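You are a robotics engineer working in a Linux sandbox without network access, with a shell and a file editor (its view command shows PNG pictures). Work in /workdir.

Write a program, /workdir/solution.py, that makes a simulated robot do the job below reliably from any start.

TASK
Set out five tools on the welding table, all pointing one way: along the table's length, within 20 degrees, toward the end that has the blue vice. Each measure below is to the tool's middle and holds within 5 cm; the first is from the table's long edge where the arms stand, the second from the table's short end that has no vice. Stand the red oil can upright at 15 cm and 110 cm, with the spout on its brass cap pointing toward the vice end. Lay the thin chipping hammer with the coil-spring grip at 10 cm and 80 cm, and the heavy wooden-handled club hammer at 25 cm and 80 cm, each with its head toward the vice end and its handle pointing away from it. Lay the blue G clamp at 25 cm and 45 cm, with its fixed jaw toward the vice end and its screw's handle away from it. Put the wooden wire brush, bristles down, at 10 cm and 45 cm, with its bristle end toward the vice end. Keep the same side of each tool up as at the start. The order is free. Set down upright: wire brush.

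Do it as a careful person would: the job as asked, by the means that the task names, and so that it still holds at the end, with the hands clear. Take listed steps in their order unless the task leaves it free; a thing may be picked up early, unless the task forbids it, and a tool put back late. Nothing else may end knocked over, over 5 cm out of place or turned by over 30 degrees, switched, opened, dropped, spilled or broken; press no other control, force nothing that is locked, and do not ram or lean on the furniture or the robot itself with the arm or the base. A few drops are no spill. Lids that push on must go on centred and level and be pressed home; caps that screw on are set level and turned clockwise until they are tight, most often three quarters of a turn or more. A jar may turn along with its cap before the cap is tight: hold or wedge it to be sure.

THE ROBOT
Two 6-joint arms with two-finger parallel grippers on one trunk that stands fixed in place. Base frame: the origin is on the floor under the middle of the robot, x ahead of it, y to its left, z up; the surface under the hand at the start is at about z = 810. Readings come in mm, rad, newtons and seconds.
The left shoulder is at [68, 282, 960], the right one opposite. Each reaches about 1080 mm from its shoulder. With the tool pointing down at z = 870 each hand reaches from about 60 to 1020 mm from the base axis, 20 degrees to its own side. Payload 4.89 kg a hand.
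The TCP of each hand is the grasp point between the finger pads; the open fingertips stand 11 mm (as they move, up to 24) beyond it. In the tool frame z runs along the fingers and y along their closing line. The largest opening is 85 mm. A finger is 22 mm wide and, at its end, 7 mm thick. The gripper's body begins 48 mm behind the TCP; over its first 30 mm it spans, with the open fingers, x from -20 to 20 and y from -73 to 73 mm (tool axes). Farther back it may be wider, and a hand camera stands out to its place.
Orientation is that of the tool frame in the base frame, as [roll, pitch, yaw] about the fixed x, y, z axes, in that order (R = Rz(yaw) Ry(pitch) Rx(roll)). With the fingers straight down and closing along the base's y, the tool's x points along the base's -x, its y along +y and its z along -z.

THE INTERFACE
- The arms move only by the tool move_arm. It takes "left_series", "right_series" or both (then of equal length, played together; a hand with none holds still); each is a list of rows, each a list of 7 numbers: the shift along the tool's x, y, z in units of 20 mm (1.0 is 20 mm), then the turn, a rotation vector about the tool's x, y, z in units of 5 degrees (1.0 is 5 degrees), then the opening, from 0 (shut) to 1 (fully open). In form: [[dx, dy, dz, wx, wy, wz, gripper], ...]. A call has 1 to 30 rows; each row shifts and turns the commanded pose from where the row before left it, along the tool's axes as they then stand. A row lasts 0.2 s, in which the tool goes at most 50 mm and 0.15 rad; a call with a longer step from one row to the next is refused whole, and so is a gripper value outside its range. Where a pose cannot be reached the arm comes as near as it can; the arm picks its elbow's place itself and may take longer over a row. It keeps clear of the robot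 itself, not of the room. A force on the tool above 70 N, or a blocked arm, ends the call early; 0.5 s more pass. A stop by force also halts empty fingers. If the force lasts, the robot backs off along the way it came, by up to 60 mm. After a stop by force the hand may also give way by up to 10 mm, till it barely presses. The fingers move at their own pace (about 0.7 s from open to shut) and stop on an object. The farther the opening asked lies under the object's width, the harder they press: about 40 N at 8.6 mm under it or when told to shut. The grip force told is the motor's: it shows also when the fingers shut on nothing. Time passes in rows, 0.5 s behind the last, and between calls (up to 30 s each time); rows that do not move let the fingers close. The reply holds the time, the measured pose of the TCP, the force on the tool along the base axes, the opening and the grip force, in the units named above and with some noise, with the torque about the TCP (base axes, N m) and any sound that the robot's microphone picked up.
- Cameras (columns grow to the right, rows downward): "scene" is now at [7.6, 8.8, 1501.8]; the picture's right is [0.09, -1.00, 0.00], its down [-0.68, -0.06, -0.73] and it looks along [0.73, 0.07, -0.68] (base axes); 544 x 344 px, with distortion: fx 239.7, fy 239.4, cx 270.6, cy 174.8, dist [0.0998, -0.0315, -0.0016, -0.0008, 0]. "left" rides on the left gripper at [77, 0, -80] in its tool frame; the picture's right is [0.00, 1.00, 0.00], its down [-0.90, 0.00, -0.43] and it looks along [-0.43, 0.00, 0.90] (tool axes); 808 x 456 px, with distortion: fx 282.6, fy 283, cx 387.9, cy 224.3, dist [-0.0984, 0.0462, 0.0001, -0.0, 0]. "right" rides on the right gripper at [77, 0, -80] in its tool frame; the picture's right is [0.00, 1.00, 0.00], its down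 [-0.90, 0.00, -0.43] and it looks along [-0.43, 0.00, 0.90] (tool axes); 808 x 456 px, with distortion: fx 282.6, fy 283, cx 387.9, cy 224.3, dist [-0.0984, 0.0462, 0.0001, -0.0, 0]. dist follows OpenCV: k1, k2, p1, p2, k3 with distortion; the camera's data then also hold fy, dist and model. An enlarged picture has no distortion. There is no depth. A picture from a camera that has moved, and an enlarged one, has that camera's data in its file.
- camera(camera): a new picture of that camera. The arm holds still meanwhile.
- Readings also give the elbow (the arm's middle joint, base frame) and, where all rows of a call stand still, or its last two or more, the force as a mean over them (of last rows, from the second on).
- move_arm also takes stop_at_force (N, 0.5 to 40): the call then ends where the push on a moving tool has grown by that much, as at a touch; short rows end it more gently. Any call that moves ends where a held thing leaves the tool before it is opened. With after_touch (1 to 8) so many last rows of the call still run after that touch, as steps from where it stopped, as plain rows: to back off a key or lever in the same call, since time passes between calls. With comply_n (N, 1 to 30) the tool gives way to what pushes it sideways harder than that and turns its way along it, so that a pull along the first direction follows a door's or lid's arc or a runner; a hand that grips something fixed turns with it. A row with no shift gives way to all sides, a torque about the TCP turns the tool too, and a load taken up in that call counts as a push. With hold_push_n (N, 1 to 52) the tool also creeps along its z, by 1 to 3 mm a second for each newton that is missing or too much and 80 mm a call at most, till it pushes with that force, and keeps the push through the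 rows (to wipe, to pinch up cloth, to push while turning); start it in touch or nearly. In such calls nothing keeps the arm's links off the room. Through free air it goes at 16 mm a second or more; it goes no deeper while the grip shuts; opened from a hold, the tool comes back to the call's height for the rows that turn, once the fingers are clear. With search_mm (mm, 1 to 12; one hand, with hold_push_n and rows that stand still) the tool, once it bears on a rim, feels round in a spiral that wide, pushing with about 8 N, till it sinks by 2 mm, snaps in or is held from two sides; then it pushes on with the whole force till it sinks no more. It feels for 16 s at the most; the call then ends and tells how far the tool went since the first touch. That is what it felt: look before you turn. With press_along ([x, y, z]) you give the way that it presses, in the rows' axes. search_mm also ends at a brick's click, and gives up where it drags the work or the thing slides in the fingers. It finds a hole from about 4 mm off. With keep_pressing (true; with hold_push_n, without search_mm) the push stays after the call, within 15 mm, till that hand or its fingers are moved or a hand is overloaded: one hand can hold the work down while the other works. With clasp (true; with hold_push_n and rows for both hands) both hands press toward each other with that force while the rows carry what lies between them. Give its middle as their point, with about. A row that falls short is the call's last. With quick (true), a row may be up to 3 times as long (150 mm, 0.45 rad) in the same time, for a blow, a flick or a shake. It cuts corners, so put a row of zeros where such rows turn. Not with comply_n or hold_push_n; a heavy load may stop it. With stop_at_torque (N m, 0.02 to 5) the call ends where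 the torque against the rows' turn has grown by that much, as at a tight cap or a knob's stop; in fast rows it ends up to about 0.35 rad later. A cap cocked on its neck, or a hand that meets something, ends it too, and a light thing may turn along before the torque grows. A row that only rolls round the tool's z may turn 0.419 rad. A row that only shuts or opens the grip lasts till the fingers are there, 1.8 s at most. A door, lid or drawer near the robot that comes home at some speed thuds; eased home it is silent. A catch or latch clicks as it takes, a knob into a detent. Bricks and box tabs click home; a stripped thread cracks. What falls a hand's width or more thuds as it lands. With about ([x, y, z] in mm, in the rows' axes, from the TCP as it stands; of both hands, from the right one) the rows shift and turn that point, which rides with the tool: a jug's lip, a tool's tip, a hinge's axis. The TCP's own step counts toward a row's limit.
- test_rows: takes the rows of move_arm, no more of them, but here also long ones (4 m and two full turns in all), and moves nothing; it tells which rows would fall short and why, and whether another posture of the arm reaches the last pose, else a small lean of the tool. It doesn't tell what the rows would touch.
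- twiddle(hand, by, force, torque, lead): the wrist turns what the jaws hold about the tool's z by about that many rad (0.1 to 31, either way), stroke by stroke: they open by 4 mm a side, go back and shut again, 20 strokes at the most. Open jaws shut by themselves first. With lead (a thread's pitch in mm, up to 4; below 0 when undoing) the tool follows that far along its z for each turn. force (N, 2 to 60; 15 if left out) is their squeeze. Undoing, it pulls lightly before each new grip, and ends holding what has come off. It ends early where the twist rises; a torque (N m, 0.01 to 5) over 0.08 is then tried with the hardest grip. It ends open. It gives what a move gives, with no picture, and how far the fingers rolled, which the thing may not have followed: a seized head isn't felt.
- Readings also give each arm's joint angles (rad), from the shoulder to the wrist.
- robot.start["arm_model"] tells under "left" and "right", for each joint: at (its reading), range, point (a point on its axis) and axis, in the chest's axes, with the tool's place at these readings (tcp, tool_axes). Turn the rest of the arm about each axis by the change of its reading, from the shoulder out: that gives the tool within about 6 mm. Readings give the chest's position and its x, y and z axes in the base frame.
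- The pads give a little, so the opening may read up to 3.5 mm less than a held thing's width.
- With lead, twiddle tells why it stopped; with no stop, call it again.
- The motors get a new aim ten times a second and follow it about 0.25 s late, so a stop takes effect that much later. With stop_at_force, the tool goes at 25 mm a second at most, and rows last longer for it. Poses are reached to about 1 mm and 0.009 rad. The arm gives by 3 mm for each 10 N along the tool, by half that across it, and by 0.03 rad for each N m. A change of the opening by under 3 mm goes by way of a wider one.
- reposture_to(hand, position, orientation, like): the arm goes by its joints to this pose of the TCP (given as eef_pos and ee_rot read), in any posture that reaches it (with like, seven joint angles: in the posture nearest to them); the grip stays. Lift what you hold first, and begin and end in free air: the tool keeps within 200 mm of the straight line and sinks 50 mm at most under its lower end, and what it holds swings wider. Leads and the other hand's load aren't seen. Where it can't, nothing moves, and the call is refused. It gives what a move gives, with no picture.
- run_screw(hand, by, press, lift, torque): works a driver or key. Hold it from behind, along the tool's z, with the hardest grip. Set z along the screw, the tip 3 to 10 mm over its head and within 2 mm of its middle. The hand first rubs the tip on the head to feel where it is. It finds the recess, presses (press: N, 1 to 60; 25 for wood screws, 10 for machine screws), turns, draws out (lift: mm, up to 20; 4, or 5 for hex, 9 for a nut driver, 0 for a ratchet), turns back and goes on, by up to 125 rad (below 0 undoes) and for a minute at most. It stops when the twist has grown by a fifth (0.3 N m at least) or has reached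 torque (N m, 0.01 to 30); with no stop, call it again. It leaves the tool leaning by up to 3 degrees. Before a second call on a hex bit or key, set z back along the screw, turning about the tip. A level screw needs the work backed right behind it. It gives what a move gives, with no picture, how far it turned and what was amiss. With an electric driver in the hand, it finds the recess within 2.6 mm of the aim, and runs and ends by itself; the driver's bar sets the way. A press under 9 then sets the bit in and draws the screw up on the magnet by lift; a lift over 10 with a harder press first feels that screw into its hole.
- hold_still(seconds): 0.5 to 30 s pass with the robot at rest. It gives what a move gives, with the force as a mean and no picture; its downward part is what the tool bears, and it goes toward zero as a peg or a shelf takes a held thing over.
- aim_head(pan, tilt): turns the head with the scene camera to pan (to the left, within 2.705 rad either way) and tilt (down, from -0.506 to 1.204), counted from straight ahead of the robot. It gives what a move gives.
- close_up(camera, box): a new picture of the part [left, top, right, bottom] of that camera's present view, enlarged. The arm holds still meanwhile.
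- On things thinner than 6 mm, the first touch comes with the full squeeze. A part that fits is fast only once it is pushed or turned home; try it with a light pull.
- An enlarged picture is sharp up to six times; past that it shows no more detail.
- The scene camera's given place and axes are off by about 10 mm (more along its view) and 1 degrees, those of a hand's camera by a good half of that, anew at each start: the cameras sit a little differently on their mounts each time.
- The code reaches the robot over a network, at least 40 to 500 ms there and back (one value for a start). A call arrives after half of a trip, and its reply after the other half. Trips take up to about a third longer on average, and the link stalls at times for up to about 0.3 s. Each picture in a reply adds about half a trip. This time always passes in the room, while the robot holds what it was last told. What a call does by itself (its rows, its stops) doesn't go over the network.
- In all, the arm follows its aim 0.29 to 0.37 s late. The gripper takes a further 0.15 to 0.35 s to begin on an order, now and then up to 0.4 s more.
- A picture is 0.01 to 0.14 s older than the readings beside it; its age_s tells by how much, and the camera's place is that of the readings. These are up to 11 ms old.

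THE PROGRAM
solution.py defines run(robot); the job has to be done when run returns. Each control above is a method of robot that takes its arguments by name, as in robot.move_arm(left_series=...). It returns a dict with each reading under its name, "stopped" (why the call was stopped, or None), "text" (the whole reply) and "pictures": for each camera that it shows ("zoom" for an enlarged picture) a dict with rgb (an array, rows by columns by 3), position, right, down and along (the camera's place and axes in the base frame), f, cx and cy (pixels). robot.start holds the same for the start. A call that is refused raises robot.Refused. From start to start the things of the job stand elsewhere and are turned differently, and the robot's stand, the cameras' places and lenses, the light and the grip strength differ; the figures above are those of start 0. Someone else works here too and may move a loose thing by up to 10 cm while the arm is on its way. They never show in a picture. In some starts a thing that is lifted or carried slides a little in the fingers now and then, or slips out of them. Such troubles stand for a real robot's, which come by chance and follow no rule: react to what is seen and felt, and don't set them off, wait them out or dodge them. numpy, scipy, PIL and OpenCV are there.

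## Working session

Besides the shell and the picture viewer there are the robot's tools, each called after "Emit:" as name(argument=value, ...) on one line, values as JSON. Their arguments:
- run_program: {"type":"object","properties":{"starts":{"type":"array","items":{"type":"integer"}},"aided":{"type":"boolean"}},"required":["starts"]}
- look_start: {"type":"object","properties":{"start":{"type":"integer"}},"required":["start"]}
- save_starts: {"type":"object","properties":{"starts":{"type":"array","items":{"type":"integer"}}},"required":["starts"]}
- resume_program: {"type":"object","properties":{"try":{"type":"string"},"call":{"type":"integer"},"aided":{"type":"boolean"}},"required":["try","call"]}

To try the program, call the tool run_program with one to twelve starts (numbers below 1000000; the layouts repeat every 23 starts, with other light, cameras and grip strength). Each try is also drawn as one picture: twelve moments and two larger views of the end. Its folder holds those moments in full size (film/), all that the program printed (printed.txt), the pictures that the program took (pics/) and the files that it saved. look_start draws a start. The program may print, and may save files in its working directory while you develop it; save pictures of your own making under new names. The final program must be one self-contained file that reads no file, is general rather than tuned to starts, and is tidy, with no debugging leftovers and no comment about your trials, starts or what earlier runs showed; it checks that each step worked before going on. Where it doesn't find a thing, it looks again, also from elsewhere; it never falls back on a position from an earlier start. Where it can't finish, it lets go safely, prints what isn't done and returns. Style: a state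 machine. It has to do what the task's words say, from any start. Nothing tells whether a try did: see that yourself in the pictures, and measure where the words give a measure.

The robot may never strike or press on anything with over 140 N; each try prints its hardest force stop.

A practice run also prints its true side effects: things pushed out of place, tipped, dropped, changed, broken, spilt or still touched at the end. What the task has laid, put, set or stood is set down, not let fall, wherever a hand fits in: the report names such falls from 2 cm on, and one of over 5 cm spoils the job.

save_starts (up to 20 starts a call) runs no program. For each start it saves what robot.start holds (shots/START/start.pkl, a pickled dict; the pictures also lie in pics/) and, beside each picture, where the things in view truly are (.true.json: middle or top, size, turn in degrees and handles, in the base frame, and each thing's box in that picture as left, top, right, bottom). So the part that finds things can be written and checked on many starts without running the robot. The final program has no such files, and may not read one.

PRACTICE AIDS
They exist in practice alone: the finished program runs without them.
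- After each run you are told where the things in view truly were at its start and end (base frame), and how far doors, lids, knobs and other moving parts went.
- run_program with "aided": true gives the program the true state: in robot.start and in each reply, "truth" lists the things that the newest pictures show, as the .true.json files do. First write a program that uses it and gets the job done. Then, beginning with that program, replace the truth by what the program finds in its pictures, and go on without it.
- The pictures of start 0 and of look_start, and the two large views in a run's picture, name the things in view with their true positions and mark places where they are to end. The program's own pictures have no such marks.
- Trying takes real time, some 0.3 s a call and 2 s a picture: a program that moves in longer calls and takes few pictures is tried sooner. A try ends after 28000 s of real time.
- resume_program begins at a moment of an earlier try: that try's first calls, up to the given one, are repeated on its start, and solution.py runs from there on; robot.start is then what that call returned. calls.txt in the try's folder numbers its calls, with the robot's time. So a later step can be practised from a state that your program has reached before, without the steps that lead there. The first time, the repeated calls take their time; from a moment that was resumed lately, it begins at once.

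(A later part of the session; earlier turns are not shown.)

Emit:
run_program(starts=[2,3,4,5,6,7,8,9,10,12,13,16], aided=true)

```text
start 2: the program ran to its end; ended at 207 s after 147 calls; force stops 0; side effects: none; picture: runs/005_start2/film.png
truly, at the start (base frame, mm): oil can middle [650.0, -360.0, 903.0], turned -147.0 degrees; welding table top [830.0, -250.0, 810.0], turned -90.0 degrees; chipping hammer middle [701.0, -147.0, 822.0], turned 161.0 degrees; club hammer middle [635.0, 91.0, 830.0], turned -24.0 degrees; g clamp middle [840.0, 462.0, 823.0], turned 150.0 degrees; wire brush middle [859.0, 207.0, 830.0], turned -74.0 degrees; stem beam clamp lever middle [860.0, -263.0, 918.0], turned to 0.0 degrees (shut 0.0, open 60.0); stem beam clamp arm middle [860.0, -325.0, 869.0], turned to 0.0 degrees (shut -2.0, open 82.0); cotton rag middle [580.0, 530.0, 813.0]
truly, at the end (base frame, mm): oil can middle [580.0, -430.0, 903.0], turned 90.0 degrees; welding table top [830.0, -250.0, 810.0], turned -90.0 degrees; chipping hammer middle [533.0, -130.0, 822.0], turned -90.0 degrees; club hammer middle [681.0, -128.0, 830.0], turned -90.0 degrees; g clamp middle [682.0, 217.0, 823.0], turned -90.0 degrees; wire brush middle [531.0, 221.0, 830.0], turned -90.0 degrees; square offcut middle [550.0, -700.0, 830.0], turned -90.0 degrees; cotton rag middle [580.0, 530.0, 813.0]; square offcut middle [550.0, -800.0, 830.0], turned -90.0 degrees
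truly, parts that move: stem beam clamp lever turns from 0 (shut) to 60 (open) degrees: 0 at the start, 0 to 0 on the way, 0 at the end; stem beam clamp arm turns from -2 (shut) to 82 (open) degrees: 0 at the start, 0 to 0 on the way, 0 at the end; head beam clamp arm turns from -2 (shut) to 82 (open) degrees: 0 at the start, 0 to 0 on the way, 0 at the end; head beam clamp lever turns from 0 (shut) to 60 (open) degrees: 0 at the start, 0 to 0 on the way, 0 at the end; torch trigger slides from 0 (shut) to 5 (open) mm: -0 at the start, -0 to -0 on the way, -0 at the end; square end beam clamp arm turns from -2 (shut) to 82 (open) degrees: 0 at the start, 0 to 0 on the way, 0 at the end; square end beam clamp lever turns from 0 (shut) to 60 (open) degrees: 0 at the start, 0 to 0 on the way, 0 at the end; long lipped beam clamp arm turns from -2 (shut) to 82 (open) degrees: 0 at the start, 0 to 0 on the way, 0 at the end

start 3: the program ran to its end; ended at 190 s after 139 calls; force stops 0; side effects: none; picture: runs/005_start3/film.png
truly, at the start (base frame, mm): oil can middle [509.0, -224.0, 903.0], turned -145.0 degrees; welding table top [780.0, -150.0, 810.0], turned -90.0 degrees; chipping hammer middle [792.0, -92.0, 822.0], turned 171.0 degrees; club hammer middle [648.0, 173.0, 830.0], turned -81.0 degrees; g clamp middle [506.0, 441.0, 823.0], turned 157.0 degrees; wire brush middle [873.0, 437.0, 830.0], turned -103.0 degrees; stem beam clamp lever middle [810.0, -163.0, 918.0], turned to 0.0 degrees (shut 0.0, open 60.0); stem beam clamp arm middle [810.0, -225.0, 869.0], turned to 0.0 degrees (shut -2.0, open 82.0); spattered gas nozzle middle [702.0, -412.0, 827.0], turned -120.0 degrees; clamped stem beam middle [849.0, -240.0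, 830.0], turned 0.0 degrees
truly, at the end (base frame, mm): oil can middle [529.0, -330.0, 903.0], turned 89.0 degrees; welding table top [780.0, -150.0, 810.0], turned -90.0 degrees; chipping hammer middle [481.0, -31.0, 822.0], turned -90.0 degrees; club hammer middle [630.0, -30.0, 830.0], turned -90.0 degrees; g clamp middle [628.0, 320.0, 823.0], turned -90.0 degrees; wire brush middle [480.0, 319.0, 830.0], turned -90.0 degrees; square offcut middle [500.0, -600.0, 830.0], turned -90.0 degrees; square offcut middle [500.0, -700.0, 830.0], turned -90.0 degrees; cotton rag middle [530.0, 630.0, 813.0]; thick plate middle [500.0, -850.0, 815.0], turned -90.0 degrees; test plate middle [690.0, -650.0, 812.0], turned -86.0 degrees
truly, parts that move: stem beam clamp lever turns from 0 (shut) to 60 (open) degrees: 0 at the start, 0 to 0 on the way, 0 at the end; stem beam clamp arm turns from -2 (shut) to 82 (open) degrees: 0 at the start, 0 to 0 on the way, 0 at the end; head beam clamp arm turns from -2 (shut) to 82 (open) degrees: 0 at the start, 0 to 0 on the way, 0 at the end; head beam clamp lever turns from 0 (shut) to 60 (open) degrees: 0 at the start, 0 to 0 on the way, 0 at the end; earth clamp magnet switch turns from 0 (shut) to 90 (open) degrees: 0 at the start, 0 to 0 on the way, 0 at the end; torch trigger slides from 0 (shut) to 5 (open) mm: -0 at the start, -0 to -0 on the way, -0 at the end; square end beam clamp arm turns from -2 (shut) to 82 (open) degrees: 0 at the start, 0 to 0 on the way, 0 at the end; square end beam clamp lever turns from 0 (shut) to 60 (open) degrees: 0 at the start, 0 to 0 on the way, 0 at the end

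start 4: the program ran to its end; ended at 200 s after 139 calls; force stops 0; side effects: none; picture: runs/005_start4/film.png
truly, at the start (base frame, mm): oil can middle [700.0, -330.0, 903.0], turned 30.0 degrees; welding table top [780.0, -150.0, 810.0], turned -90.0 degrees; chipping hammer middle [761.0, -65.0, 822.0], turned 153.0 degrees; club hammer middle [660.0, 130.0, 830.0], turned 0.0 degrees; g clamp middle [543.0, 467.0, 823.0], turned -8.0 degrees; wire brush middle [850.0, 300.0, 830.0], turned -115.0 degrees; stem beam clamp lever middle [810.0, -163.0, 918.0], turned to 0.0 degrees (shut 0.0, open 60.0); stem beam clamp arm middle [810.0, -225.0, 869.0], turned to 0.0 degrees (shut -2.0, open 82.0); cotton rag middle [530.0, 630.0, 813.0]; clamped stem beam middle [849.0, -240.0, 830.0], turned 0.0 degrees; spattered gas nozzle middle [702.0, -412.0, 827.0], turned -120.0 degrees; square end beam middle [970.0, 283.0, 830.0], turned -90.0 degrees; spare gas nozzle middle [870.0, 120.0, 836.0], turned -90.0 degrees; square end beam clamp arm middle [985.0, 210.0, 869.0], turned to 0.0 degrees (shut -2.0, open 82.0)
truly, at the end (base frame, mm): oil can middle [531.0, -331.0, 903.0], turned 90.0 degrees; welding table top [780.0, -150.0, 810.0], turned -90.0 degrees; chipping hammer middle [482.0, -32.0, 822.0], turned -90.0 degrees; club hammer middle [630.0, -27.0, 830.0], turned -90.0 degrees; g clamp middle [630.0, 320.0, 823.0], turned -90.0 degrees; wire brush middle [479.0, 317.0, 830.0], turned -90.0 degrees; square offcut middle [500.0, -600.0, 830.0], turned -90.0 degrees; square offcut middle [500.0, -700.0, 830.0], turned -90.0 degrees; cotton rag middle [530.0, 630.0, 813.0]; thick plate middle [500.0, -850.0, 815.0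], turned -90.0 degrees; test plate middle [690.0, -650.0, 812.0], turned -86.0 degrees
truly, parts that move: stem beam clamp lever turns from 0 (shut) to 60 (open) degrees: 0 at the start, 0 to 0 on the way, 0 at the end; stem beam clamp arm turns from -2 (shut) to 82 (open) degrees: 0 at the start, 0 to 0 on the way, 0 at the end; square end beam clamp arm turns from -2 (shut) to 82 (open) degrees: 0 at the start, 0 to 0 on the way, 0 at the end; head beam clamp arm turns from -2 (shut) to 82 (open) degrees: 0 at the start, 0 to 0 on the way, 0 at the end; head beam clamp lever turns from 0 (shut) to 60 (open) degrees: 0 at the start, 0 to 0 on the way, 0 at the end; earth clamp magnet switch turns from 0 (shut) to 90 (open) degrees: 0 at the start, 0 to 0 on the way, 0 at the end; torch trigger slides from 0 (shut) to 5 (open) mm: -0 at the start, -0 to -0 on the way, -0 at the end; square end beam clamp lever turns from 0 (shut) to 60 (open) degrees: 0 at the start, 0 to 0 on the way, 0 at the end

start 5: the program ran to its end; ended at 189 s after 139 calls; force stops 0; side effects: none; picture: runs/005_start5/film.png
truly, at the start (base frame, mm): oil can middle [569.0, -207.0, 903.0], turned -170.0 degrees; welding table top [730.0, -200.0, 810.0], turned -90.0 degrees; chipping hammer middle [685.0, -68.0, 822.0], turned 0.0 degrees; club hammer middle [575.0, 114.0, 830.0], turned 11.0 degrees; g clamp middle [487.0, 404.0, 823.0], turned -152.0 degrees; wire brush middle [800.0, 250.0, 830.0], turned -115.0 degrees; stem beam clamp lever middle [760.0, -213.0, 918.0], turned to 0.0 degrees (shut 0.0, open 60.0); stem beam clamp arm middle [760.0, -275.0, 869.0], turned to 0.0 degrees (shut -2.0, open 82.0); clamped stem beam middle [799.0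, -290.0, 830.0], turned 0.0 degrees; spattered gas nozzle middle [652.0, -462.0, 827.0], turned -120.0 degrees
truly, at the end (base frame, mm): oil can middle [480.0, -380.0, 903.0], turned 90.0 degrees; welding table top [730.0, -200.0, 810.0], turned -90.0 degrees; chipping hammer middle [433.0, -80.0, 822.0], turned -90.0 degrees; club hammer middle [581.0, -81.0, 830.0], turned -91.0 degrees; g clamp middle [579.0, 269.0, 823.0], turned -90.0 degrees; wire brush middle [430.0, 269.0, 830.0], turned -90.0 degrees; square offcut middle [450.0, -650.0, 830.0], turned -90.0 degrees; cotton rag middle [480.0, 580.0, 813.0]; square offcut middle [450.0, -750.0, 830.0], turned -90.0 degrees; test plate middle [640.0, -700.0, 812.0], turned -86.0 degrees; spattered gas nozzle middle [652.0, -462.0, 827.0], turned -120.0 degrees; torch trigger middle [711.0, -607.0, 827.0], slid to -0.0 (shut 0.0, open 5.0); welding torch middle [707.0, -605.0, 827.0], turned -120.0 degrees; thick plate middle [450.0, -900.0, 815.0], turned -90.0 degrees
truly, parts that move: stem beam clamp lever turns from 0 (shut) to 60 (open) degrees: 0 at the start, 0 to 0 on the way, 0 at the end; stem beam clamp arm turns from -2 (shut) to 82 (open) degrees: 0 at the start, 0 to 0 on the way, 0 at the end; torch trigger slides from 0 (shut) to 5 (open) mm: -0 at the start, -0 to -0 on the way, -0 at the end; head beam clamp lever turns from 0 (shut) to 60 (open) degrees: 0 at the start, 0 to 0 on the way, 0 at the end; head beam clamp arm turns from -2 (shut) to 82 (open) degrees: 0 at the start, 0 to 0 on the way, 0 at the end; square end beam clamp lever turns from 0 (shut) to 60 (open) degrees: 0 at the start, 0 to 0 on the way, 0 at the end; square end beam clamp arm turns from -2 (shut) to 82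 (open) degrees: 0 at the start, 0 to 0 on the way, 0 at the end; earth clamp magnet switch turns from 0 (shut) to 90 (open) degrees: 0 at the start, 0 to 0 on the way, 0 at the end

start 6: the program ran to its end; ended at 239 s after 195 calls; force stops 0; side effects: none; picture: runs/005_start6/film.png
truly, at the start (base frame, mm): oil can middle [668.0, -329.0, 903.0], turned 175.0 degrees; welding table top [730.0, -150.0, 810.0], turned -90.0 degrees; chipping hammer middle [625.0, -76.0, 822.0], turned 34.0 degrees; club hammer middle [615.0, 231.0, 830.0], turned -62.0 degrees; g clamp middle [600.0, 460.0, 823.0], turned 175.0 degrees; wire brush middle [820.0, 414.0, 830.0], turned -105.0 degrees; stem beam clamp lever middle [760.0, -163.0, 918.0], turned to 0.0 degrees (shut 0.0, open 60.0); stem beam clamp arm middle [760.0, -225.0, 869.0], turned to 0.0 degrees (shut -2.0, open 82.0); spattered gas nozzle middle [652.0, -412.0, 827.0], turned -120.0 degrees; clamped stem beam middle [799.0, -240.0, 830.0], turned 0.0 degrees; cotton rag middle [480.0, 630.0, 813.0]
truly, at the end (base frame, mm): oil can middle [480.0, -330.0, 903.0], turned 90.0 degrees; welding table top [730.0, -150.0, 810.0], turned -90.0 degrees; chipping hammer middle [431.0, -31.0, 822.0], turned -90.0 degrees; club hammer middle [582.0, -27.0, 830.0], turned -90.0 degrees; g clamp middle [580.0, 318.0, 823.0], turned -90.0 degrees; wire brush middle [430.0, 318.0, 830.0], turned -90.0 degrees; square offcut middle [450.0, -600.0, 830.0], turned -90.0 degrees; square offcut middle [450.0, -700.0, 830.0], turned -90.0 degrees; cotton rag middle [480.0, 630.0, 813.0]; test plate middle [640.0, -650.0, 812.0], turned -86.0 degrees; thick plate middle [450.0, -850.0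, 815.0], turned -90.0 degrees; torch trigger middle [711.0, -557.0, 827.0], slid to -0.0 (shut 0.0, open 5.0); spattered gas nozzle middle [652.0, -412.0, 827.0], turned -120.0 degrees; welding torch middle [707.0, -555.0, 827.0], turned -120.0 degrees
truly, parts that move: stem beam clamp lever turns from 0 (shut) to 60 (open) degrees: 0 at the start, 0 to 0 on the way, 0 at the end; stem beam clamp arm turns from -2 (shut) to 82 (open) degrees: 0 at the start, 0 to 0 on the way, 0 at the end; torch trigger slides from 0 (shut) to 5 (open) mm: -0 at the start, -0 to -0 on the way, -0 at the end; head beam clamp arm turns from -2 (shut) to 82 (open) degrees: 0 at the start, 0 to 0 on the way, 0 at the end; head beam clamp lever turns from 0 (shut) to 60 (open) degrees: 0 at the start, 0 to 0 on the way, 0 at the end; earth clamp magnet switch turns from 0 (shut) to 90 (open) degrees: 0 at the start, 0 to 0 on the way, 0 at the end; square end beam clamp arm turns from -2 (shut) to 82 (open) degrees: 0 at the start, 0 to 0 on the way, 0 at the end; square end beam clamp lever turns from 0 (shut) to 60 (open) degrees: 0 at the start, 0 to 0 on the way, 0 at the end

start 7: the program ran to its end; ended at 215 s after 147 calls; force stops 0; side effects: none; picture: runs/005_start7/film.png
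truly, at the start (base frame, mm): oil can middle [616.0, -357.0, 903.0], turned -165.0 degrees; welding table top [780.0, -250.0, 810.0], turned -90.0 degrees; chipping hammer middle [604.0, -158.0, 822.0], turned 19.0 degrees; club hammer middle [597.0, 106.0, 830.0], turned -45.0 degrees; g clamp middle [549.0, 384.0, 823.0], turned -180.0 degrees; wire brush middle [841.0, 312.0, 830.0], turned -60.0 degrees; stem beam clamp lever middle [810.0, -263.0, 918.0], turned to 0.0 degrees (shut 0.0, open 60.0); stem beam clamp arm middle [810.0, -325.0, 869.0], turned to 0.0 degrees (shut -2.0, open 82.0); clamped stem beam middle [849.0, -340.0, 830.0], turned 0.0 degrees; cotton rag middle [530.0, 530.0, 813.0]
truly, at the end (base frame, mm): oil can middle [531.0, -429.0, 903.0], turned 90.0 degrees; welding table top [780.0, -250.0, 810.0], turned -90.0 degrees; chipping hammer middle [483.0, -132.0, 822.0], turned -90.0 degrees; club hammer middle [631.0, -128.0, 830.0], turned -90.0 degrees; g clamp middle [631.0, 221.0, 823.0], turned -90.0 degrees; wire brush middle [480.0, 219.0, 830.0], turned -90.0 degrees; square offcut middle [500.0, -700.0, 830.0], turned -90.0 degrees; cotton rag middle [530.0, 530.0, 813.0]; square offcut middle [500.0, -800.0, 830.0], turned -90.0 degrees; spattered gas nozzle middle [702.0, -512.0, 827.0], turned -120.0 degrees; test plate middle [690.0, -750.0, 812.0], turned -86.0 degrees
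truly, parts that move: stem beam clamp lever turns from 0 (shut) to 60 (open) degrees: 0 at the start, 0 to 0 on the way, 0 at the end; stem beam clamp arm turns from -2 (shut) to 82 (open) degrees: 0 at the start, 0 to 0 on the way, 0 at the end; head beam clamp arm turns from -2 (shut) to 82 (open) degrees: 0 at the start, 0 to 0 on the way, 0 at the end; head beam clamp lever turns from 0 (shut) to 60 (open) degrees: 0 at the start, 0 to 0 on the way, 0 at the end; square end beam clamp arm turns from -2 (shut) to 82 (open) degrees: 0 at the start, 0 to 0 on the way, 0 at the end; square end beam clamp lever turns from 0 (shut) to 60 (open) degrees: 0 at the start, 0 to 0 on the way, 0 at the end; torch trigger slides from 0 (shut) to 5 (open) mm: -0 at the start, -0 to -0 on the way, -0 at the end; long lipped beam clamp arm turns from -2 (shut) to 82 (open) degrees: 0 at the start, 0 to 0 on the way, 0 at the end

start 8: the program ran to its end; ended at 305 s after 171 calls; force stops 0; side effects: none; picture: runs/005_start8/film.png
truly, at the start (base frame, mm): oil can middle [623.0, -333.0, 903.0], turned 32.0 degrees; welding table top [780.0, -250.0, 810.0], turned -90.0 degrees; chipping hammer middle [735.0, -118.0, 822.0], turned 0.0 degrees; club hammer middle [571.0, 157.0, 830.0], turned -13.0 degrees; g clamp middle [614.0, 407.0, 823.0], turned -2.0 degrees; wire brush middle [791.0, 347.0, 830.0], turned 85.0 degrees; cotton rag middle [530.0, 530.0, 813.0]; stem beam clamp lever middle [810.0, -263.0, 918.0], turned to 0.0 degrees (shut 0.0, open 60.0); stem beam clamp arm middle [810.0, -325.0, 869.0], turned to 0.0 degrees (shut -2.0, open 82.0); square end beam middle [970.0, 183.0, 830.0], turned -90.0 degrees; spattered gas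 nozzle middle [702.0, -512.0, 827.0], turned -120.0 degrees; square end beam clamp arm middle [985.0, 110.0, 869.0], turned to 0.0 degrees (shut -2.0, open 82.0); spare gas nozzle middle [870.0, 20.0, 836.0], turned -90.0 degrees; clamped stem beam middle [849.0, -340.0, 830.0], turned 0.0 degrees
truly, at the end (base frame, mm): oil can middle [530.0, -430.0, 903.0], turned 90.0 degrees; welding table top [780.0, -250.0, 810.0], turned -90.0 degrees; chipping hammer middle [482.0, -131.0, 822.0], turned -90.0 degrees; club hammer middle [629.0, -130.0, 830.0], turned -89.0 degrees; g clamp middle [629.0, 218.0, 823.0], turned -90.0 degrees; wire brush middle [481.0, 219.0, 830.0], turned -90.0 degrees; square offcut middle [500.0, -700.0, 830.0], turned -90.0 degrees; cotton rag middle [530.0, 530.0, 813.0]; square offcut middle [500.0, -800.0, 830.0], turned -90.0 degrees; spattered gas nozzle middle [702.0, -512.0, 827.0], turned -120.0 degrees; test plate middle [690.0, -750.0, 812.0], turned -86.0 degrees
truly, parts that move: stem beam clamp lever turns from 0 (shut) to 60 (open) degrees: 0 at the start, 0 to 0 on the way, 0 at the end; stem beam clamp arm turns from -2 (shut) to 82 (open) degrees: 0 at the start, 0 to 0 on the way, 0 at the end; square end beam clamp arm turns from -2 (shut) to 82 (open) degrees: 0 at the start, 0 to 0 on the way, 0 at the end; head beam clamp arm turns from -2 (shut) to 82 (open) degrees: 0 at the start, 0 to 0 on the way, 0 at the end; head beam clamp lever turns from 0 (shut) to 60 (open) degrees: 0 at the start, 0 to 0 on the way, 0 at the end; square end beam clamp lever turns from 0 (shut) to 60 (open) degrees: 0 at the start, 0 to 0 on the way, 0 at the end; torch trigger slides from 0 (shut) to 5 (open) mm: -0 at the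 start, -0 to -0 on the way, -0 at the end; long lipped beam clamp arm turns from -2 (shut) to 82 (open) degrees: 0 at the start, 0 to 0 on the way, 0 at the end

start 9: the program ran to its end; ended at 248 s after 165 calls; force stops 0; side effects: none; picture: runs/005_start9/film.png
truly, at the start (base frame, mm): oil can middle [544.0, -356.0, 903.0], turned -178.0 degrees; welding table top [730.0, -250.0, 810.0], turned -90.0 degrees; chipping hammer middle [592.0, -164.0, 822.0], turned -166.0 degrees; club hammer middle [568.0, 46.0, 830.0], turned 170.0 degrees; g clamp middle [693.0, 498.0, 823.0], turned -9.0 degrees; wire brush middle [853.0, 253.0, 830.0], turned 85.0 degrees; stem beam clamp lever middle [760.0, -263.0, 918.0], turned to 0.0 degrees (shut 0.0, open 60.0); stem beam clamp arm middle [760.0, -325.0, 869.0], turned to 0.0 degrees (shut -2.0, open 82.0); spare gas nozzle middle [820.0, 20.0, 836.0], turned -90.0 degrees; clamped stem beam middle [799.0, -340.0, 830.0], turned 0.0 degrees; square end beam middle [920.0, 184.0, 830.0], turned -90.0 degrees; square end beam clamp arm middle [935.0, 110.0, 869.0], turned to 0.0 degrees (shut -2.0, open 82.0); cotton rag middle [480.0, 530.0, 813.0]; spattered gas nozzle middle [652.0, -512.0, 827.0], turned -120.0 degrees
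truly, at the end (base frame, mm): oil can middle [481.0, -429.0, 903.0], turned 91.0 degrees; welding table top [730.0, -250.0, 810.0], turned -90.0 degrees; chipping hammer middle [433.0, -131.0, 822.0], turned -90.0 degrees; club hammer middle [580.0, -127.0, 830.0], turned -90.0 degrees; g clamp middle [581.0, 218.0, 823.0], turned -90.0 degrees; wire brush middle [430.0, 220.0, 830.0], turned -90.0 degrees; square offcut middle [450.0, -700.0, 830.0], turned -90.0 degrees; cotton rag middle [480.0, 530.0, 813.0]; square offcut middle [450.0, -800.0, 830.0], turned -90.0 degrees; spattered gas nozzle middle [652.0, -512.0, 827.0], turned -120.0 degrees; test plate middle [640.0, -750.0, 812.0], turned -86.0 degrees; torch trigger middle [711.0, -657.0, 827.0], slid to -0.0 (shut 0.0, open 5.0); welding torch middle [708.0, -655.0, 827.0], turned -120.0 degrees
truly, parts that move: stem beam clamp lever turns from 0 (shut) to 60 (open) degrees: 0 at the start, 0 to 0 on the way, 0 at the end; stem beam clamp arm turns from -2 (shut) to 82 (open) degrees: 0 at the start, 0 to 0 on the way, 0 at the end; square end beam clamp arm turns from -2 (shut) to 82 (open) degrees: 0 at the start, 0 to 0 on the way, 0 at the end; torch trigger slides from 0 (shut) to 5 (open) mm: -0 at the start, -0 to -0 on the way, -0 at the end; square end beam clamp lever turns from 0 (shut) to 60 (open) degrees: 0 at the start, 0 to 0 on the way, 0 at the end; head beam clamp lever turns from 0 (shut) to 60 (open) degrees: 0 at the start, 0 to 0 on the way, 0 at the end; head beam clamp arm turns from -2 (shut) to 82 (open) degrees: 0 at the start, 0 to 0 on the way, 0 at the end; earth clamp magnet switch turns from 0 (shut) to 90 (open) degrees: 0 at the start, 0 to 0 on the way, 0 at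 the end

start 10: the program ran to its end; ended at 271 s after 148 calls; force stops 0; side effects: none; picture: runs/005_start10/film.png
truly, at the start (base frame, mm): oil can middle [750.0, -380.0, 903.0], turned 30.0 degrees; welding table top [830.0, -200.0, 810.0], turned -90.0 degrees; chipping hammer middle [770.0, -114.0, 822.0], turned -170.0 degrees; club hammer middle [665.0, 146.0, 830.0], turned -13.0 degrees; g clamp middle [874.0, 533.0, 823.0], turned 40.0 degrees; wire brush middle [937.0, 252.0, 830.0], turned 92.0 degrees; stem beam clamp lever middle [860.0, -213.0, 918.0], turned to 0.0 degrees (shut 0.0, open 60.0); stem beam clamp arm middle [860.0, -275.0, 869.0], turned to 0.0 degrees (shut -2.0, open 82.0); spare gas nozzle middle [920.0, 70.0, 836.0], turned -90.0 degrees; spattered gas nozzle middle [752.0, -462.0, 827.0], turned -120.0 degrees; cotton rag middle [580.0, 580.0, 813.0]; clamped stem beam middle [899.0, -290.0, 830.0], turned 0.0 degrees
truly, at the end (base frame, mm): oil can middle [580.0, -383.0, 903.0], turned 90.0 degrees; welding table top [830.0, -200.0, 810.0], turned -90.0 degrees; chipping hammer middle [533.0, -81.0, 822.0], turned -90.0 degrees; club hammer middle [679.0, -78.0, 830.0], turned -90.0 degrees; g clamp middle [679.0, 271.0, 823.0], turned -90.0 degrees; wire brush middle [531.0, 270.0, 830.0], turned -90.0 degrees; square offcut middle [550.0, -650.0, 830.0], turned -90.0 degrees; cotton rag middle [580.0, 580.0, 813.0]; square offcut middle [550.0, -750.0, 830.0], turned -90.0 degrees
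truly, parts that move: stem beam clamp lever turns from 0 (shut) to 60 (open) degrees: 0 at the start, 0 to 0 on the way, 0 at the end; stem beam clamp arm turns from -2 (shut) to 82 (open) degrees: 0 at the start, 0 to 0 on the way, 0 at the end; head beam clamp arm turns from -2 (shut) to 82 (open) degrees: 0 at the start, 0 to 0 on the way, 0 at the end; head beam clamp lever turns from 0 (shut) to 60 (open) degrees: 0 at the start, 0 to 0 on the way, 0 at the end; torch trigger slides from 0 (shut) to 5 (open) mm: -0 at the start, -0 to -0 on the way, -0 at the end; earth clamp magnet switch turns from 0 (shut) to 90 (open) degrees: 0 at the start, 0 to 0 on the way, 0 at the end; square end beam clamp arm turns from -2 (shut) to 82 (open) degrees: 0 at the start, 0 to 0 on the way, 0 at the end; square end beam clamp lever turns from 0 (shut) to 60 (open) degrees: 0 at the start, 0 to 0 on the way, 0 at the end

start 12: the program ran to its end; ended at 238 s after 149 calls; force stops 0; side effects: none; picture: runs/005_start12/film.png
truly, at the start (base frame, mm): oil can middle [415.0, -499.0, 903.0], turned -54.0 degrees; welding table top [730.0, -250.0, 810.0], turned -90.0 degrees; chipping hammer middle [750.0, -145.0, 822.0], turned 172.0 degrees; club hammer middle [478.0, 56.0, 830.0], turned -61.0 degrees; g clamp middle [666.0, 505.0, 823.0], turned 136.0 degrees; wire brush middle [776.0, 230.0, 830.0], turned 79.0 degrees; square offcut middle [450.0, -700.0, 830.0], turned -90.0 degrees; square offcut middle [450.0, -800.0, 830.0], turned -90.0 degrees; thick plate middle [450.0, -950.0, 815.0], turned -90.0 degrees; cotton rag middle [480.0, 530.0, 813.0]; square end beam middle [920.0, 183.0, 830.0], turned -90.0 degrees; square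 end beam clamp arm middle [935.0, 110.0, 869.0], turned to 0.0 degrees (shut -2.0, open 82.0); test plate middle [640.0, -750.0, 812.0], turned -86.0 degrees; spare gas nozzle middle [820.0, 20.0, 836.0], turned -90.0 degrees; square end beam clamp lever middle [997.0, 110.0, 918.0], turned to 0.0 degrees (shut 0.0, open 60.0)
truly, at the end (base frame, mm): oil can middle [480.0, -429.0, 903.0], turned 90.0 degrees; welding table top [730.0, -250.0, 810.0], turned -90.0 degrees; chipping hammer middle [431.0, -130.0, 822.0], turned -90.0 degrees; club hammer middle [580.0, -128.0, 830.0], turned -90.0 degrees; g clamp middle [581.0, 219.0, 823.0], turned -90.0 degrees; wire brush middle [430.0, 221.0, 830.0], turned -90.0 degrees; square offcut middle [450.0, -700.0, 830.0], turned -90.0 degrees; cotton rag middle [480.0, 530.0, 813.0]; square offcut middle [450.0, -800.0, 830.0], turned -90.0 degrees; spattered gas nozzle middle [652.0, -512.0, 827.0], turned -120.0 degrees; test plate middle [640.0, -750.0, 812.0], turned -86.0 degrees; torch trigger middle [711.0, -657.0, 827.0], slid to -0.0 (shut 0.0, open 5.0)
truly, parts that move: square end beam clamp arm turns from -2 (shut) to 82 (open) degrees: 0 at the start, 0 to 0 on the way, 0 at the end; square end beam clamp lever turns from 0 (shut) to 60 (open) degrees: 0 at the start, 0 to 0 on the way, 0 at the end; torch trigger slides from 0 (shut) to 5 (open) mm: -0 at the start, -0 to -0 on the way, -0 at the end; stem beam clamp lever turns from 0 (shut) to 60 (open) degrees: 0 at the start, 0 to 0 on the way, 0 at the end; stem beam clamp arm turns from -2 (shut) to 82 (open) degrees: 0 at the start, 0 to 0 on the way, 0 at the end; head beam clamp lever turns from 0 (shut) to 60 (open) degrees: 0 at the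 start, 0 to 0 on the way, 0 at the end; head beam clamp arm turns from -2 (shut) to 82 (open) degrees: 0 at the start, 0 to 0 on the way, 0 at the end; earth clamp magnet switch turns from 0 (shut) to 90 (open) degrees: 0 at the start, 0 to 0 on the way, 0 at the end

start 13: the program ran to its end; ended at 199 s after 139 calls; force stops 0; side effects: none; picture: runs/005_start13/film.png
truly, at the start (base frame, mm): oil can middle [650.0, -380.0, 903.0], turned 30.0 degrees; welding table top [730.0, -200.0, 810.0], turned -90.0 degrees; chipping hammer middle [625.0, -73.0, 822.0], turned 0.0 degrees; club hammer middle [577.0, 138.0, 830.0], turned 31.0 degrees; g clamp middle [757.0, 581.0, 823.0], turned -162.0 degrees; wire brush middle [747.0, 450.0, 830.0], turned -4.0 degrees; stem beam clamp lever middle [760.0, -213.0, 918.0], turned to 0.0 degrees (shut 0.0, open 60.0); stem beam clamp arm middle [760.0, -275.0, 869.0], turned to 0.0 degrees (shut -2.0, open 82.0); cotton rag middle [480.0, 580.0, 813.0]; clamped stem beam middle [799.0, -290.0, 830.0], turned 0.0 degrees; spattered gas nozzle middle [652.0, -462.0, 827.0], turned -120.0 degrees; spare gas nozzle middle [820.0, 70.0, 836.0], turned -90.0 degrees
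truly, at the end (base frame, mm): oil can middle [479.0, -375.0, 903.0], turned 89.0 degrees; welding table top [730.0, -200.0, 810.0], turned -90.0 degrees; chipping hammer middle [432.0, -79.0, 822.0], turned -90.0 degrees; club hammer middle [581.0, -77.0, 830.0], turned -90.0 degrees; g clamp middle [580.0, 269.0, 823.0], turned -91.0 degrees; wire brush middle [431.0, 268.0, 830.0], turned -90.0 degrees; square offcut middle [450.0, -650.0, 830.0], turned -90.0 degrees; cotton rag middle [480.0, 580.0, 813.0]; square offcut middle [450.0, -750.0, 830.0], turned -90.0 degrees; test plate middle [640.0, -700.0, 812.0], turned -86.0 degrees; spattered gas nozzle middle [652.0, -462.0, 827.0], turned -120.0 degrees; torch trigger middle [711.0, -607.0, 827.0], slid to -0.0 (shut 0.0, open 5.0); welding torch middle [708.0, -605.0, 827.0], turned -120.0 degrees
truly, parts that move: stem beam clamp lever turns from 0 (shut) to 60 (open) degrees: 0 at the start, 0 to 0 on the way, 0 at the end; stem beam clamp arm turns from -2 (shut) to 82 (open) degrees: 0 at the start, 0 to 0 on the way, 0 at the end; torch trigger slides from 0 (shut) to 5 (open) mm: -0 at the start, -0 to -0 on the way, -0 at the end; head beam clamp lever turns from 0 (shut) to 60 (open) degrees: 0 at the start, 0 to 0 on the way, 0 at the end; head beam clamp arm turns from -2 (shut) to 82 (open) degrees: 0 at the start, 0 to 0 on the way, 0 at the end; square end beam clamp lever turns from 0 (shut) to 60 (open) degrees: 0 at the start, 0 to 0 on the way, 0 at the end; square end beam clamp arm turns from -2 (shut) to 82 (open) degrees: 0 at the start, 0 to 0 on the way, 0 at the end; earth clamp magnet switch turns from 0 (shut) to 90 (open) degrees: 0 at the start, 0 to 0 on the way, 0 at the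 end

start 16: the program ran to its end; ended at 236 s after 179 calls; force stops 0; side effects: none; picture: runs/005_start16/film.png
truly, at the start (base frame, mm): oil can middle [615.0, -300.0, 903.0], turned 7.0 degrees; welding table top [780.0, -200.0, 810.0], turned -90.0 degrees; chipping hammer middle [759.0, -83.0, 822.0], turned 16.0 degrees; club hammer middle [487.0, 122.0, 830.0], turned -20.0 degrees; g clamp middle [789.0, 506.0, 823.0], turned -48.0 degrees; wire brush middle [850.0, 250.0, 830.0], turned -115.0 degrees; stem beam clamp lever middle [810.0, -213.0, 918.0], turned to 0.0 degrees (shut 0.0, open 60.0); stem beam clamp arm middle [810.0, -275.0, 869.0], turned to 0.0 degrees (shut -2.0, open 82.0); clamped stem beam middle [849.0, -290.0, 830.0], turned 0.0 degrees; spattered gas nozzle middle [702.0, -462.0, 827.0], turned -120.0 degrees; cotton rag middle [530.0, 580.0, 813.0]; head beam clamp arm middle [985.0, -210.0, 869.0], turned to 0.0 degrees (shut -2.0, open 82.0); spare gas nozzle middle [870.0, 70.0, 836.0], turned -90.0 degrees; clamped head beam middle [970.0, -280.0, 830.0], turned -90.0 degrees; head beam clamp lever middle [1047.0, -210.0, 918.0], turned to 0.0 degrees (shut 0.0, open 60.0); square end beam middle [970.0, 233.0, 830.0], turned -90.0 degrees
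truly, at the end (base frame, mm): oil can middle [529.0, -378.0, 903.0], turned 90.0 degrees; welding table top [780.0, -200.0, 810.0], turned -90.0 degrees; chipping hammer middle [483.0, -80.0, 822.0], turned -90.0 degrees; club hammer middle [629.0, -79.0, 830.0], turned -90.0 degrees; g clamp middle [629.0, 269.0, 823.0], turned -90.0 degrees; wire brush middle [480.0, 270.0, 830.0], turned -89.0 degrees; square offcut middle [500.0, -650.0, 830.0], turned -90.0 degrees; cotton rag middle [530.0, 580.0, 813.0]; square offcut middle [500.0, -750.0, 830.0], turned -90.0 degrees; test plate middle [690.0, -700.0, 812.0], turned -86.0 degrees; spattered gas nozzle middle [702.0, -462.0, 827.0], turned -120.0 degrees; thick plate middle [500.0, -900.0, 815.0], turned -90.0 degrees
truly, parts that move: stem beam clamp lever turns from 0 (shut) to 60 (open) degrees: 0 at the start, 0 to 0 on the way, 0 at the end; stem beam clamp arm turns from -2 (shut) to 82 (open) degrees: 0 at the start, 0 to 0 on the way, 0 at the end; head beam clamp arm turns from -2 (shut) to 82 (open) degrees: 0 at the start, 0 to 0 on the way, 0 at the end; head beam clamp lever turns from 0 (shut) to 60 (open) degrees: 0 at the start, 0 to 0 on the way, 0 at the end; square end beam clamp arm turns from -2 (shut) to 82 (open) degrees: 0 at the start, 0 to 0 on the way, 0 at the end; earth clamp magnet switch turns from 0 (shut) to 90 (open) degrees: 0 at the start, 0 to 0 on the way, 0 at the end; torch trigger slides from 0 (shut) to 5 (open) mm: -0 at the start, -0 to -0 on the way, -0 at the end; square end beam clamp lever turns from 0 (shut) to 60 (open) degrees: 0 at the start, 0 to 0 on the way, 0 at the end
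```

```bash
cd /workdir; for d in runs/005*; do echo "== $d $(grep -m1 shut $d/log.txt)"; grep -E -B1 -A2 "LOST" $d/log.txt | grep -vE "stopped stopped|^--|opened" | cut -c1-150;  grep -E "MOVED|END|deadlock|no plan|unreach|touch" $d/log.txt | cut -c1-200; done
```

```text
== runs/005_start10     shut 39.8 32.0
  !! MOVED club hammer [665.0, 146.0, 830.0] -13.0 -> [677.0, 98.0, 830.0] -14.0 0 t 143.9 go [737.8, 129.0, 879.1] [443.0, -600.1, 1148.9]
END {'oil can': ([0.0, -3.0], 0, 0), 'chipping hammer': ([3.0, -1.0], 0, 1), 'club hammer': ([-1.0, 2.0], 0, 0), 'g clamp': ([-1.0, 1.0], 0, 0), 'wire brush': ([1.0, 0.0], 0, 0)}
== runs/005_start12     shut 39.9 22.7
  !! MOVED g clamp [666.0, 505.0, 823.0] 136.0 -> [711.0, 440.0, 823.0] 135.0 0 t 153.6 go [634.9, 485.5, 882.3] [440.1, -596.3, 1152.4]
END {'oil can': ([0.0, 1.0], 0, 0), 'chipping hammer': ([1.0, 0.0], 0, 1), 'club hammer': ([0.0, 2.0], 0, 0), 'g clamp': ([1.0, -1.0], 0, 0), 'wire brush': ([0.0, 1.0], 0, 0)}
== runs/005_start13     shut 39.9 29.9
END {'oil can': ([-1.0, 5.0], -1, 0), 'chipping hammer': ([2.0, 1.0], 0, 1), 'club hammer': ([1.0, 3.0], 0, 0), 'g clamp': ([0.0, -1.0], -1, 0), 'wire brush': ([1.0, -2.0], 0, 0)}
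== runs/005_start16     shut 40.2 24.7
     carried t 83.3 tcp [642. -81. 863.] rel [ 93. -30. -41.] -1 tilt 1 open 0.0 Fz -1.6 [740.0, -84.0, 822.0]
  !! LOST chipping hammer stopped in row 7 (right hand): the held thing left the tool; the commanded pose is now the measured one
     lost t 84.8 tcp [642. -79. 864.] rel [ 93. -32. -42.] -1 tilt 1 open 0.0 Fz 0.4 [740.0, -84.0, 822.0]
     carried t 138.7 tcp [621. -21. 866.] rel [-61. -16. -36.] 14 tilt 0 open 0.0 Fz 0.1 [570.0, 15.0, 830.0]
  !! LOST club hammer stopped in row 8 (left hand): the held thing left the tool; the commanded pose is now the measured one
     lost t 140.2 tcp [621. -20. 866.] rel [-59. -17. -36.] 14 tilt 0 open 0.0 Fz 0.6 [570.0, 15.0, 830.0]
  !! MOVED chipping hammer [740.0, -84.0, 822.0] 15.0 -> [698.0, -41.0, 822.0] 11.0 1 t 93.1 go [438.9, 598.6, 1149.7] [748.0, -81.7, 881.5]
  !! MOVED chipping hammer [698.0, -41.0, 822.0] 11.0 -> [680.0, -23.0, 822.0] 8.0 1 t 93.1 cam [438.9, 598.6, 1149.7] [748.0, -81.7, 881.5]
END {'oil can': ([-1.0, 2.0], 0, 0), 'chipping hammer': ([3.0, 0.0], 0, 1), 'club hammer': ([-1.0, 1.0], 0, 0), 'g clamp': ([-1.0, -1.0], 0, 0), 'wire brush': ([0.0, 0.0], 1, 0)}
== runs/005_start2     shut 40.1 29.5
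  !! MOVED g clamp [840.0, 462.0, 823.0] 150.0 -> [890.0, 519.0, 823.0] 157.0 0 t 138.0 go [814.9, 433.0, 880.8] [438.9, -602.4, 1151.4]
END {'oil can': ([0.0, 0.0], 0, 0), 'chipping hammer': ([3.0, 0.0], 0, 1), 'club hammer': ([1.0, 2.0], 0, 0), 'g clamp': ([2.0, -3.0], 0, 0), 'wire brush': ([1.0, 1.0], 0, 0)}
== runs/005_start3     shut 40.4 30.9
END {'oil can': ([-1.0, 0.0], -1, 0), 'chipping hammer': ([1.0, -1.0], 0, 1), 'club hammer': ([0.0, 0.0], 0, 0), 'g clamp': ([-2.0, 0.0], 0, 0), 'wire brush': ([0.0, -1.0], 0, 0)}
== runs/005_start4     shut 40.0 32.9
END {'oil can': ([1.0, -1.0], 0, 0), 'chipping hammer': ([2.0, -2.0], 0, 1), 'club hammer': ([0.0, 3.0], 0, 0), 'g clamp': ([0.0, 0.0], 0, 0), 'wire brush': ([-1.0, -3.0], 0, 0)}
== runs/005_start5     shut 40.3 39.5
END {'oil can': ([0.0, 0.0], 0, 0), 'chipping hammer': ([3.0, 0.0], 0, 1), 'club hammer': ([1.0, -1.0], -1, 0), 'g clamp': ([-1.0, -1.0], 0, 0), 'wire brush': ([0.0, -1.0], 0, 0)}
== runs/005_start6     shut 39.9 22.5
     carried t 141.6 tcp [551. 354. 862.] rel [  9.  55. -38.] 157 tilt 0 open 0.0 Fz -0.2 [542.0, 409.0, 823.0]
  !! LOST g clamp stopped in row 10 (left hand): the held thing left the tool; the commanded pose is now the measured one
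     lost t 143.1 tcp [551. 354. 862.] rel [  9.  55. -38.] 157 tilt 0 open 0.0 Fz -0.6 [542.0, 409.0, 823.0]
     carried t 159.9 tcp [594. 327. 862.] rel [ 26.  59. -39.] 154 tilt 0 open 0.0 Fz -0.5 [552.0, 376.0, 823.0]
  !! LOST g clamp stopped in row 15 (left hand): the held thing left the tool; the commanded pose is now the measured one
     lost t 161.4 tcp [594. 327. 862.] rel [ 26.  59. -39.] 154 tilt 0 open 0.0 Fz 0.6 [552.0, 376.0, 823.0]
     carried t 175.9 tcp [562. 322. 861.] rel [ 29.  42. -38.] 179 tilt 0 open 0.3 Fz -1.3 [559.0, 373.0, 823.0]
  !! LOST g clamp stopped in row 3 (left hand): the held thing left the tool; the commanded pose is now the measured one
     lost t 177.3 tcp [562. 322. 861.] rel [ 29.  42. -38.] 179 tilt 0 open 0.3 Fz -0.2 [559.0, 373.0, 823.0]
  !! MOVED g clamp [600.0, 460.0, 823.0] 175.0 -> [553.0, 484.0, 823.0] 176.0 0 t 127.3 go [591.0, 421.6, 881.8] [442.3, -597.8, 1148.4]
END {'oil can': ([0.0, 0.0], 0, 0), 'chipping hammer': ([1.0, -1.0], 0, 1), 'club hammer': ([2.0, 3.0], 0, 0), 'g clamp': ([0.0, -2.0], 0, 0), 'wire brush': ([0.0, -2.0], 0, 0)}
== runs/005_start7     shut 39.9 22.1
  !! MOVED club hammer [597.0, 106.0, 830.0] -45.0 -> [595.0, 180.0, 830.0] -38.0 0 t 115.2 go [650.5, 50.4, 880.8] [439.9, -599.7, 1148.4]
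END {'oil can': ([1.0, 1.0], 0, 0), 'chipping hammer': ([3.0, -2.0], 0, 1), 'club hammer': ([1.0, 2.0], 0, 0), 'g clamp': ([1.0, 1.0], 0, 0), 'wire brush': ([0.0, -1.0], 0, 0)}
== runs/005_start8     shut 40.1 38.8
     lifted t 222.4 tcp [795. 382. 903.] rel [-26. -15. -61.] 2 tilt 5 open 23.3 Fz 0.8 [808.0, 355.0, 842.0]
  !! LOST wire brush None
     lost t 223.6 tcp [795. 382. 903.] rel [-27. -16. -73.] 3 tilt 0 open 0.1 Fz 0.6 [809.0, 354.0, 830.0]
     carried t 246.4 tcp [761. 355. 904.] rel [ 21. -32. -74.] 28 tilt 0 open 0.0 Fz 0.2 [799.0, 356.0, 830.0]
  !! LOST wire brush stopped in row 8 (left hand): the held thing left the tool; the commanded pose is now the measured one
     lost t 248.3 tcp [761. 355. 904.] rel [ 21. -32. -74.] 28 tilt 0 open 0.0 Fz -0.1 [799.0, 356.0, 830.0]
END {'oil can': ([0.0, 0.0], 0, 0), 'chipping hammer': ([2.0, -1.0], 0, 1), 'club hammer': ([-1.0, 0.0], 1, 0), 'g clamp': ([-1.0, -2.0], 0, 0), 'wire brush': ([1.0, -1.0], 0, 0)}
== runs/005_start9     shut 39.9 19.4
     carried t 65.3 tcp [ 492. -381.  952.] rel [ 19.   9. -48.] -164 tilt 1 open 16.8 Fz 0.0 [510.0, -391.0, 904.0]
  !! LOST oil can stopped in row 13 (right hand): the held thing left the tool; the commanded pose is now the measured one
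     lost t 67.0 tcp [ 492. -381.  952.] rel [ 19.   9. -48.] -164 tilt 1 open 16.8 Fz -1.1 [510.0, -391.0, 904.0]
   touch in descent [ 8.58800000e+02  2.88800000e+02  8.62300000e+02  1.48559265e+00
END {'oil can': ([1.0, 1.0], 1, 0), 'chipping hammer': ([3.0, -1.0], 0, 1), 'club hammer': ([0.0, 3.0], 0, 0), 'g clamp': ([1.0, -2.0], 0, 0), 'wire brush': ([0.0, 0.0], 0, 0)}
```

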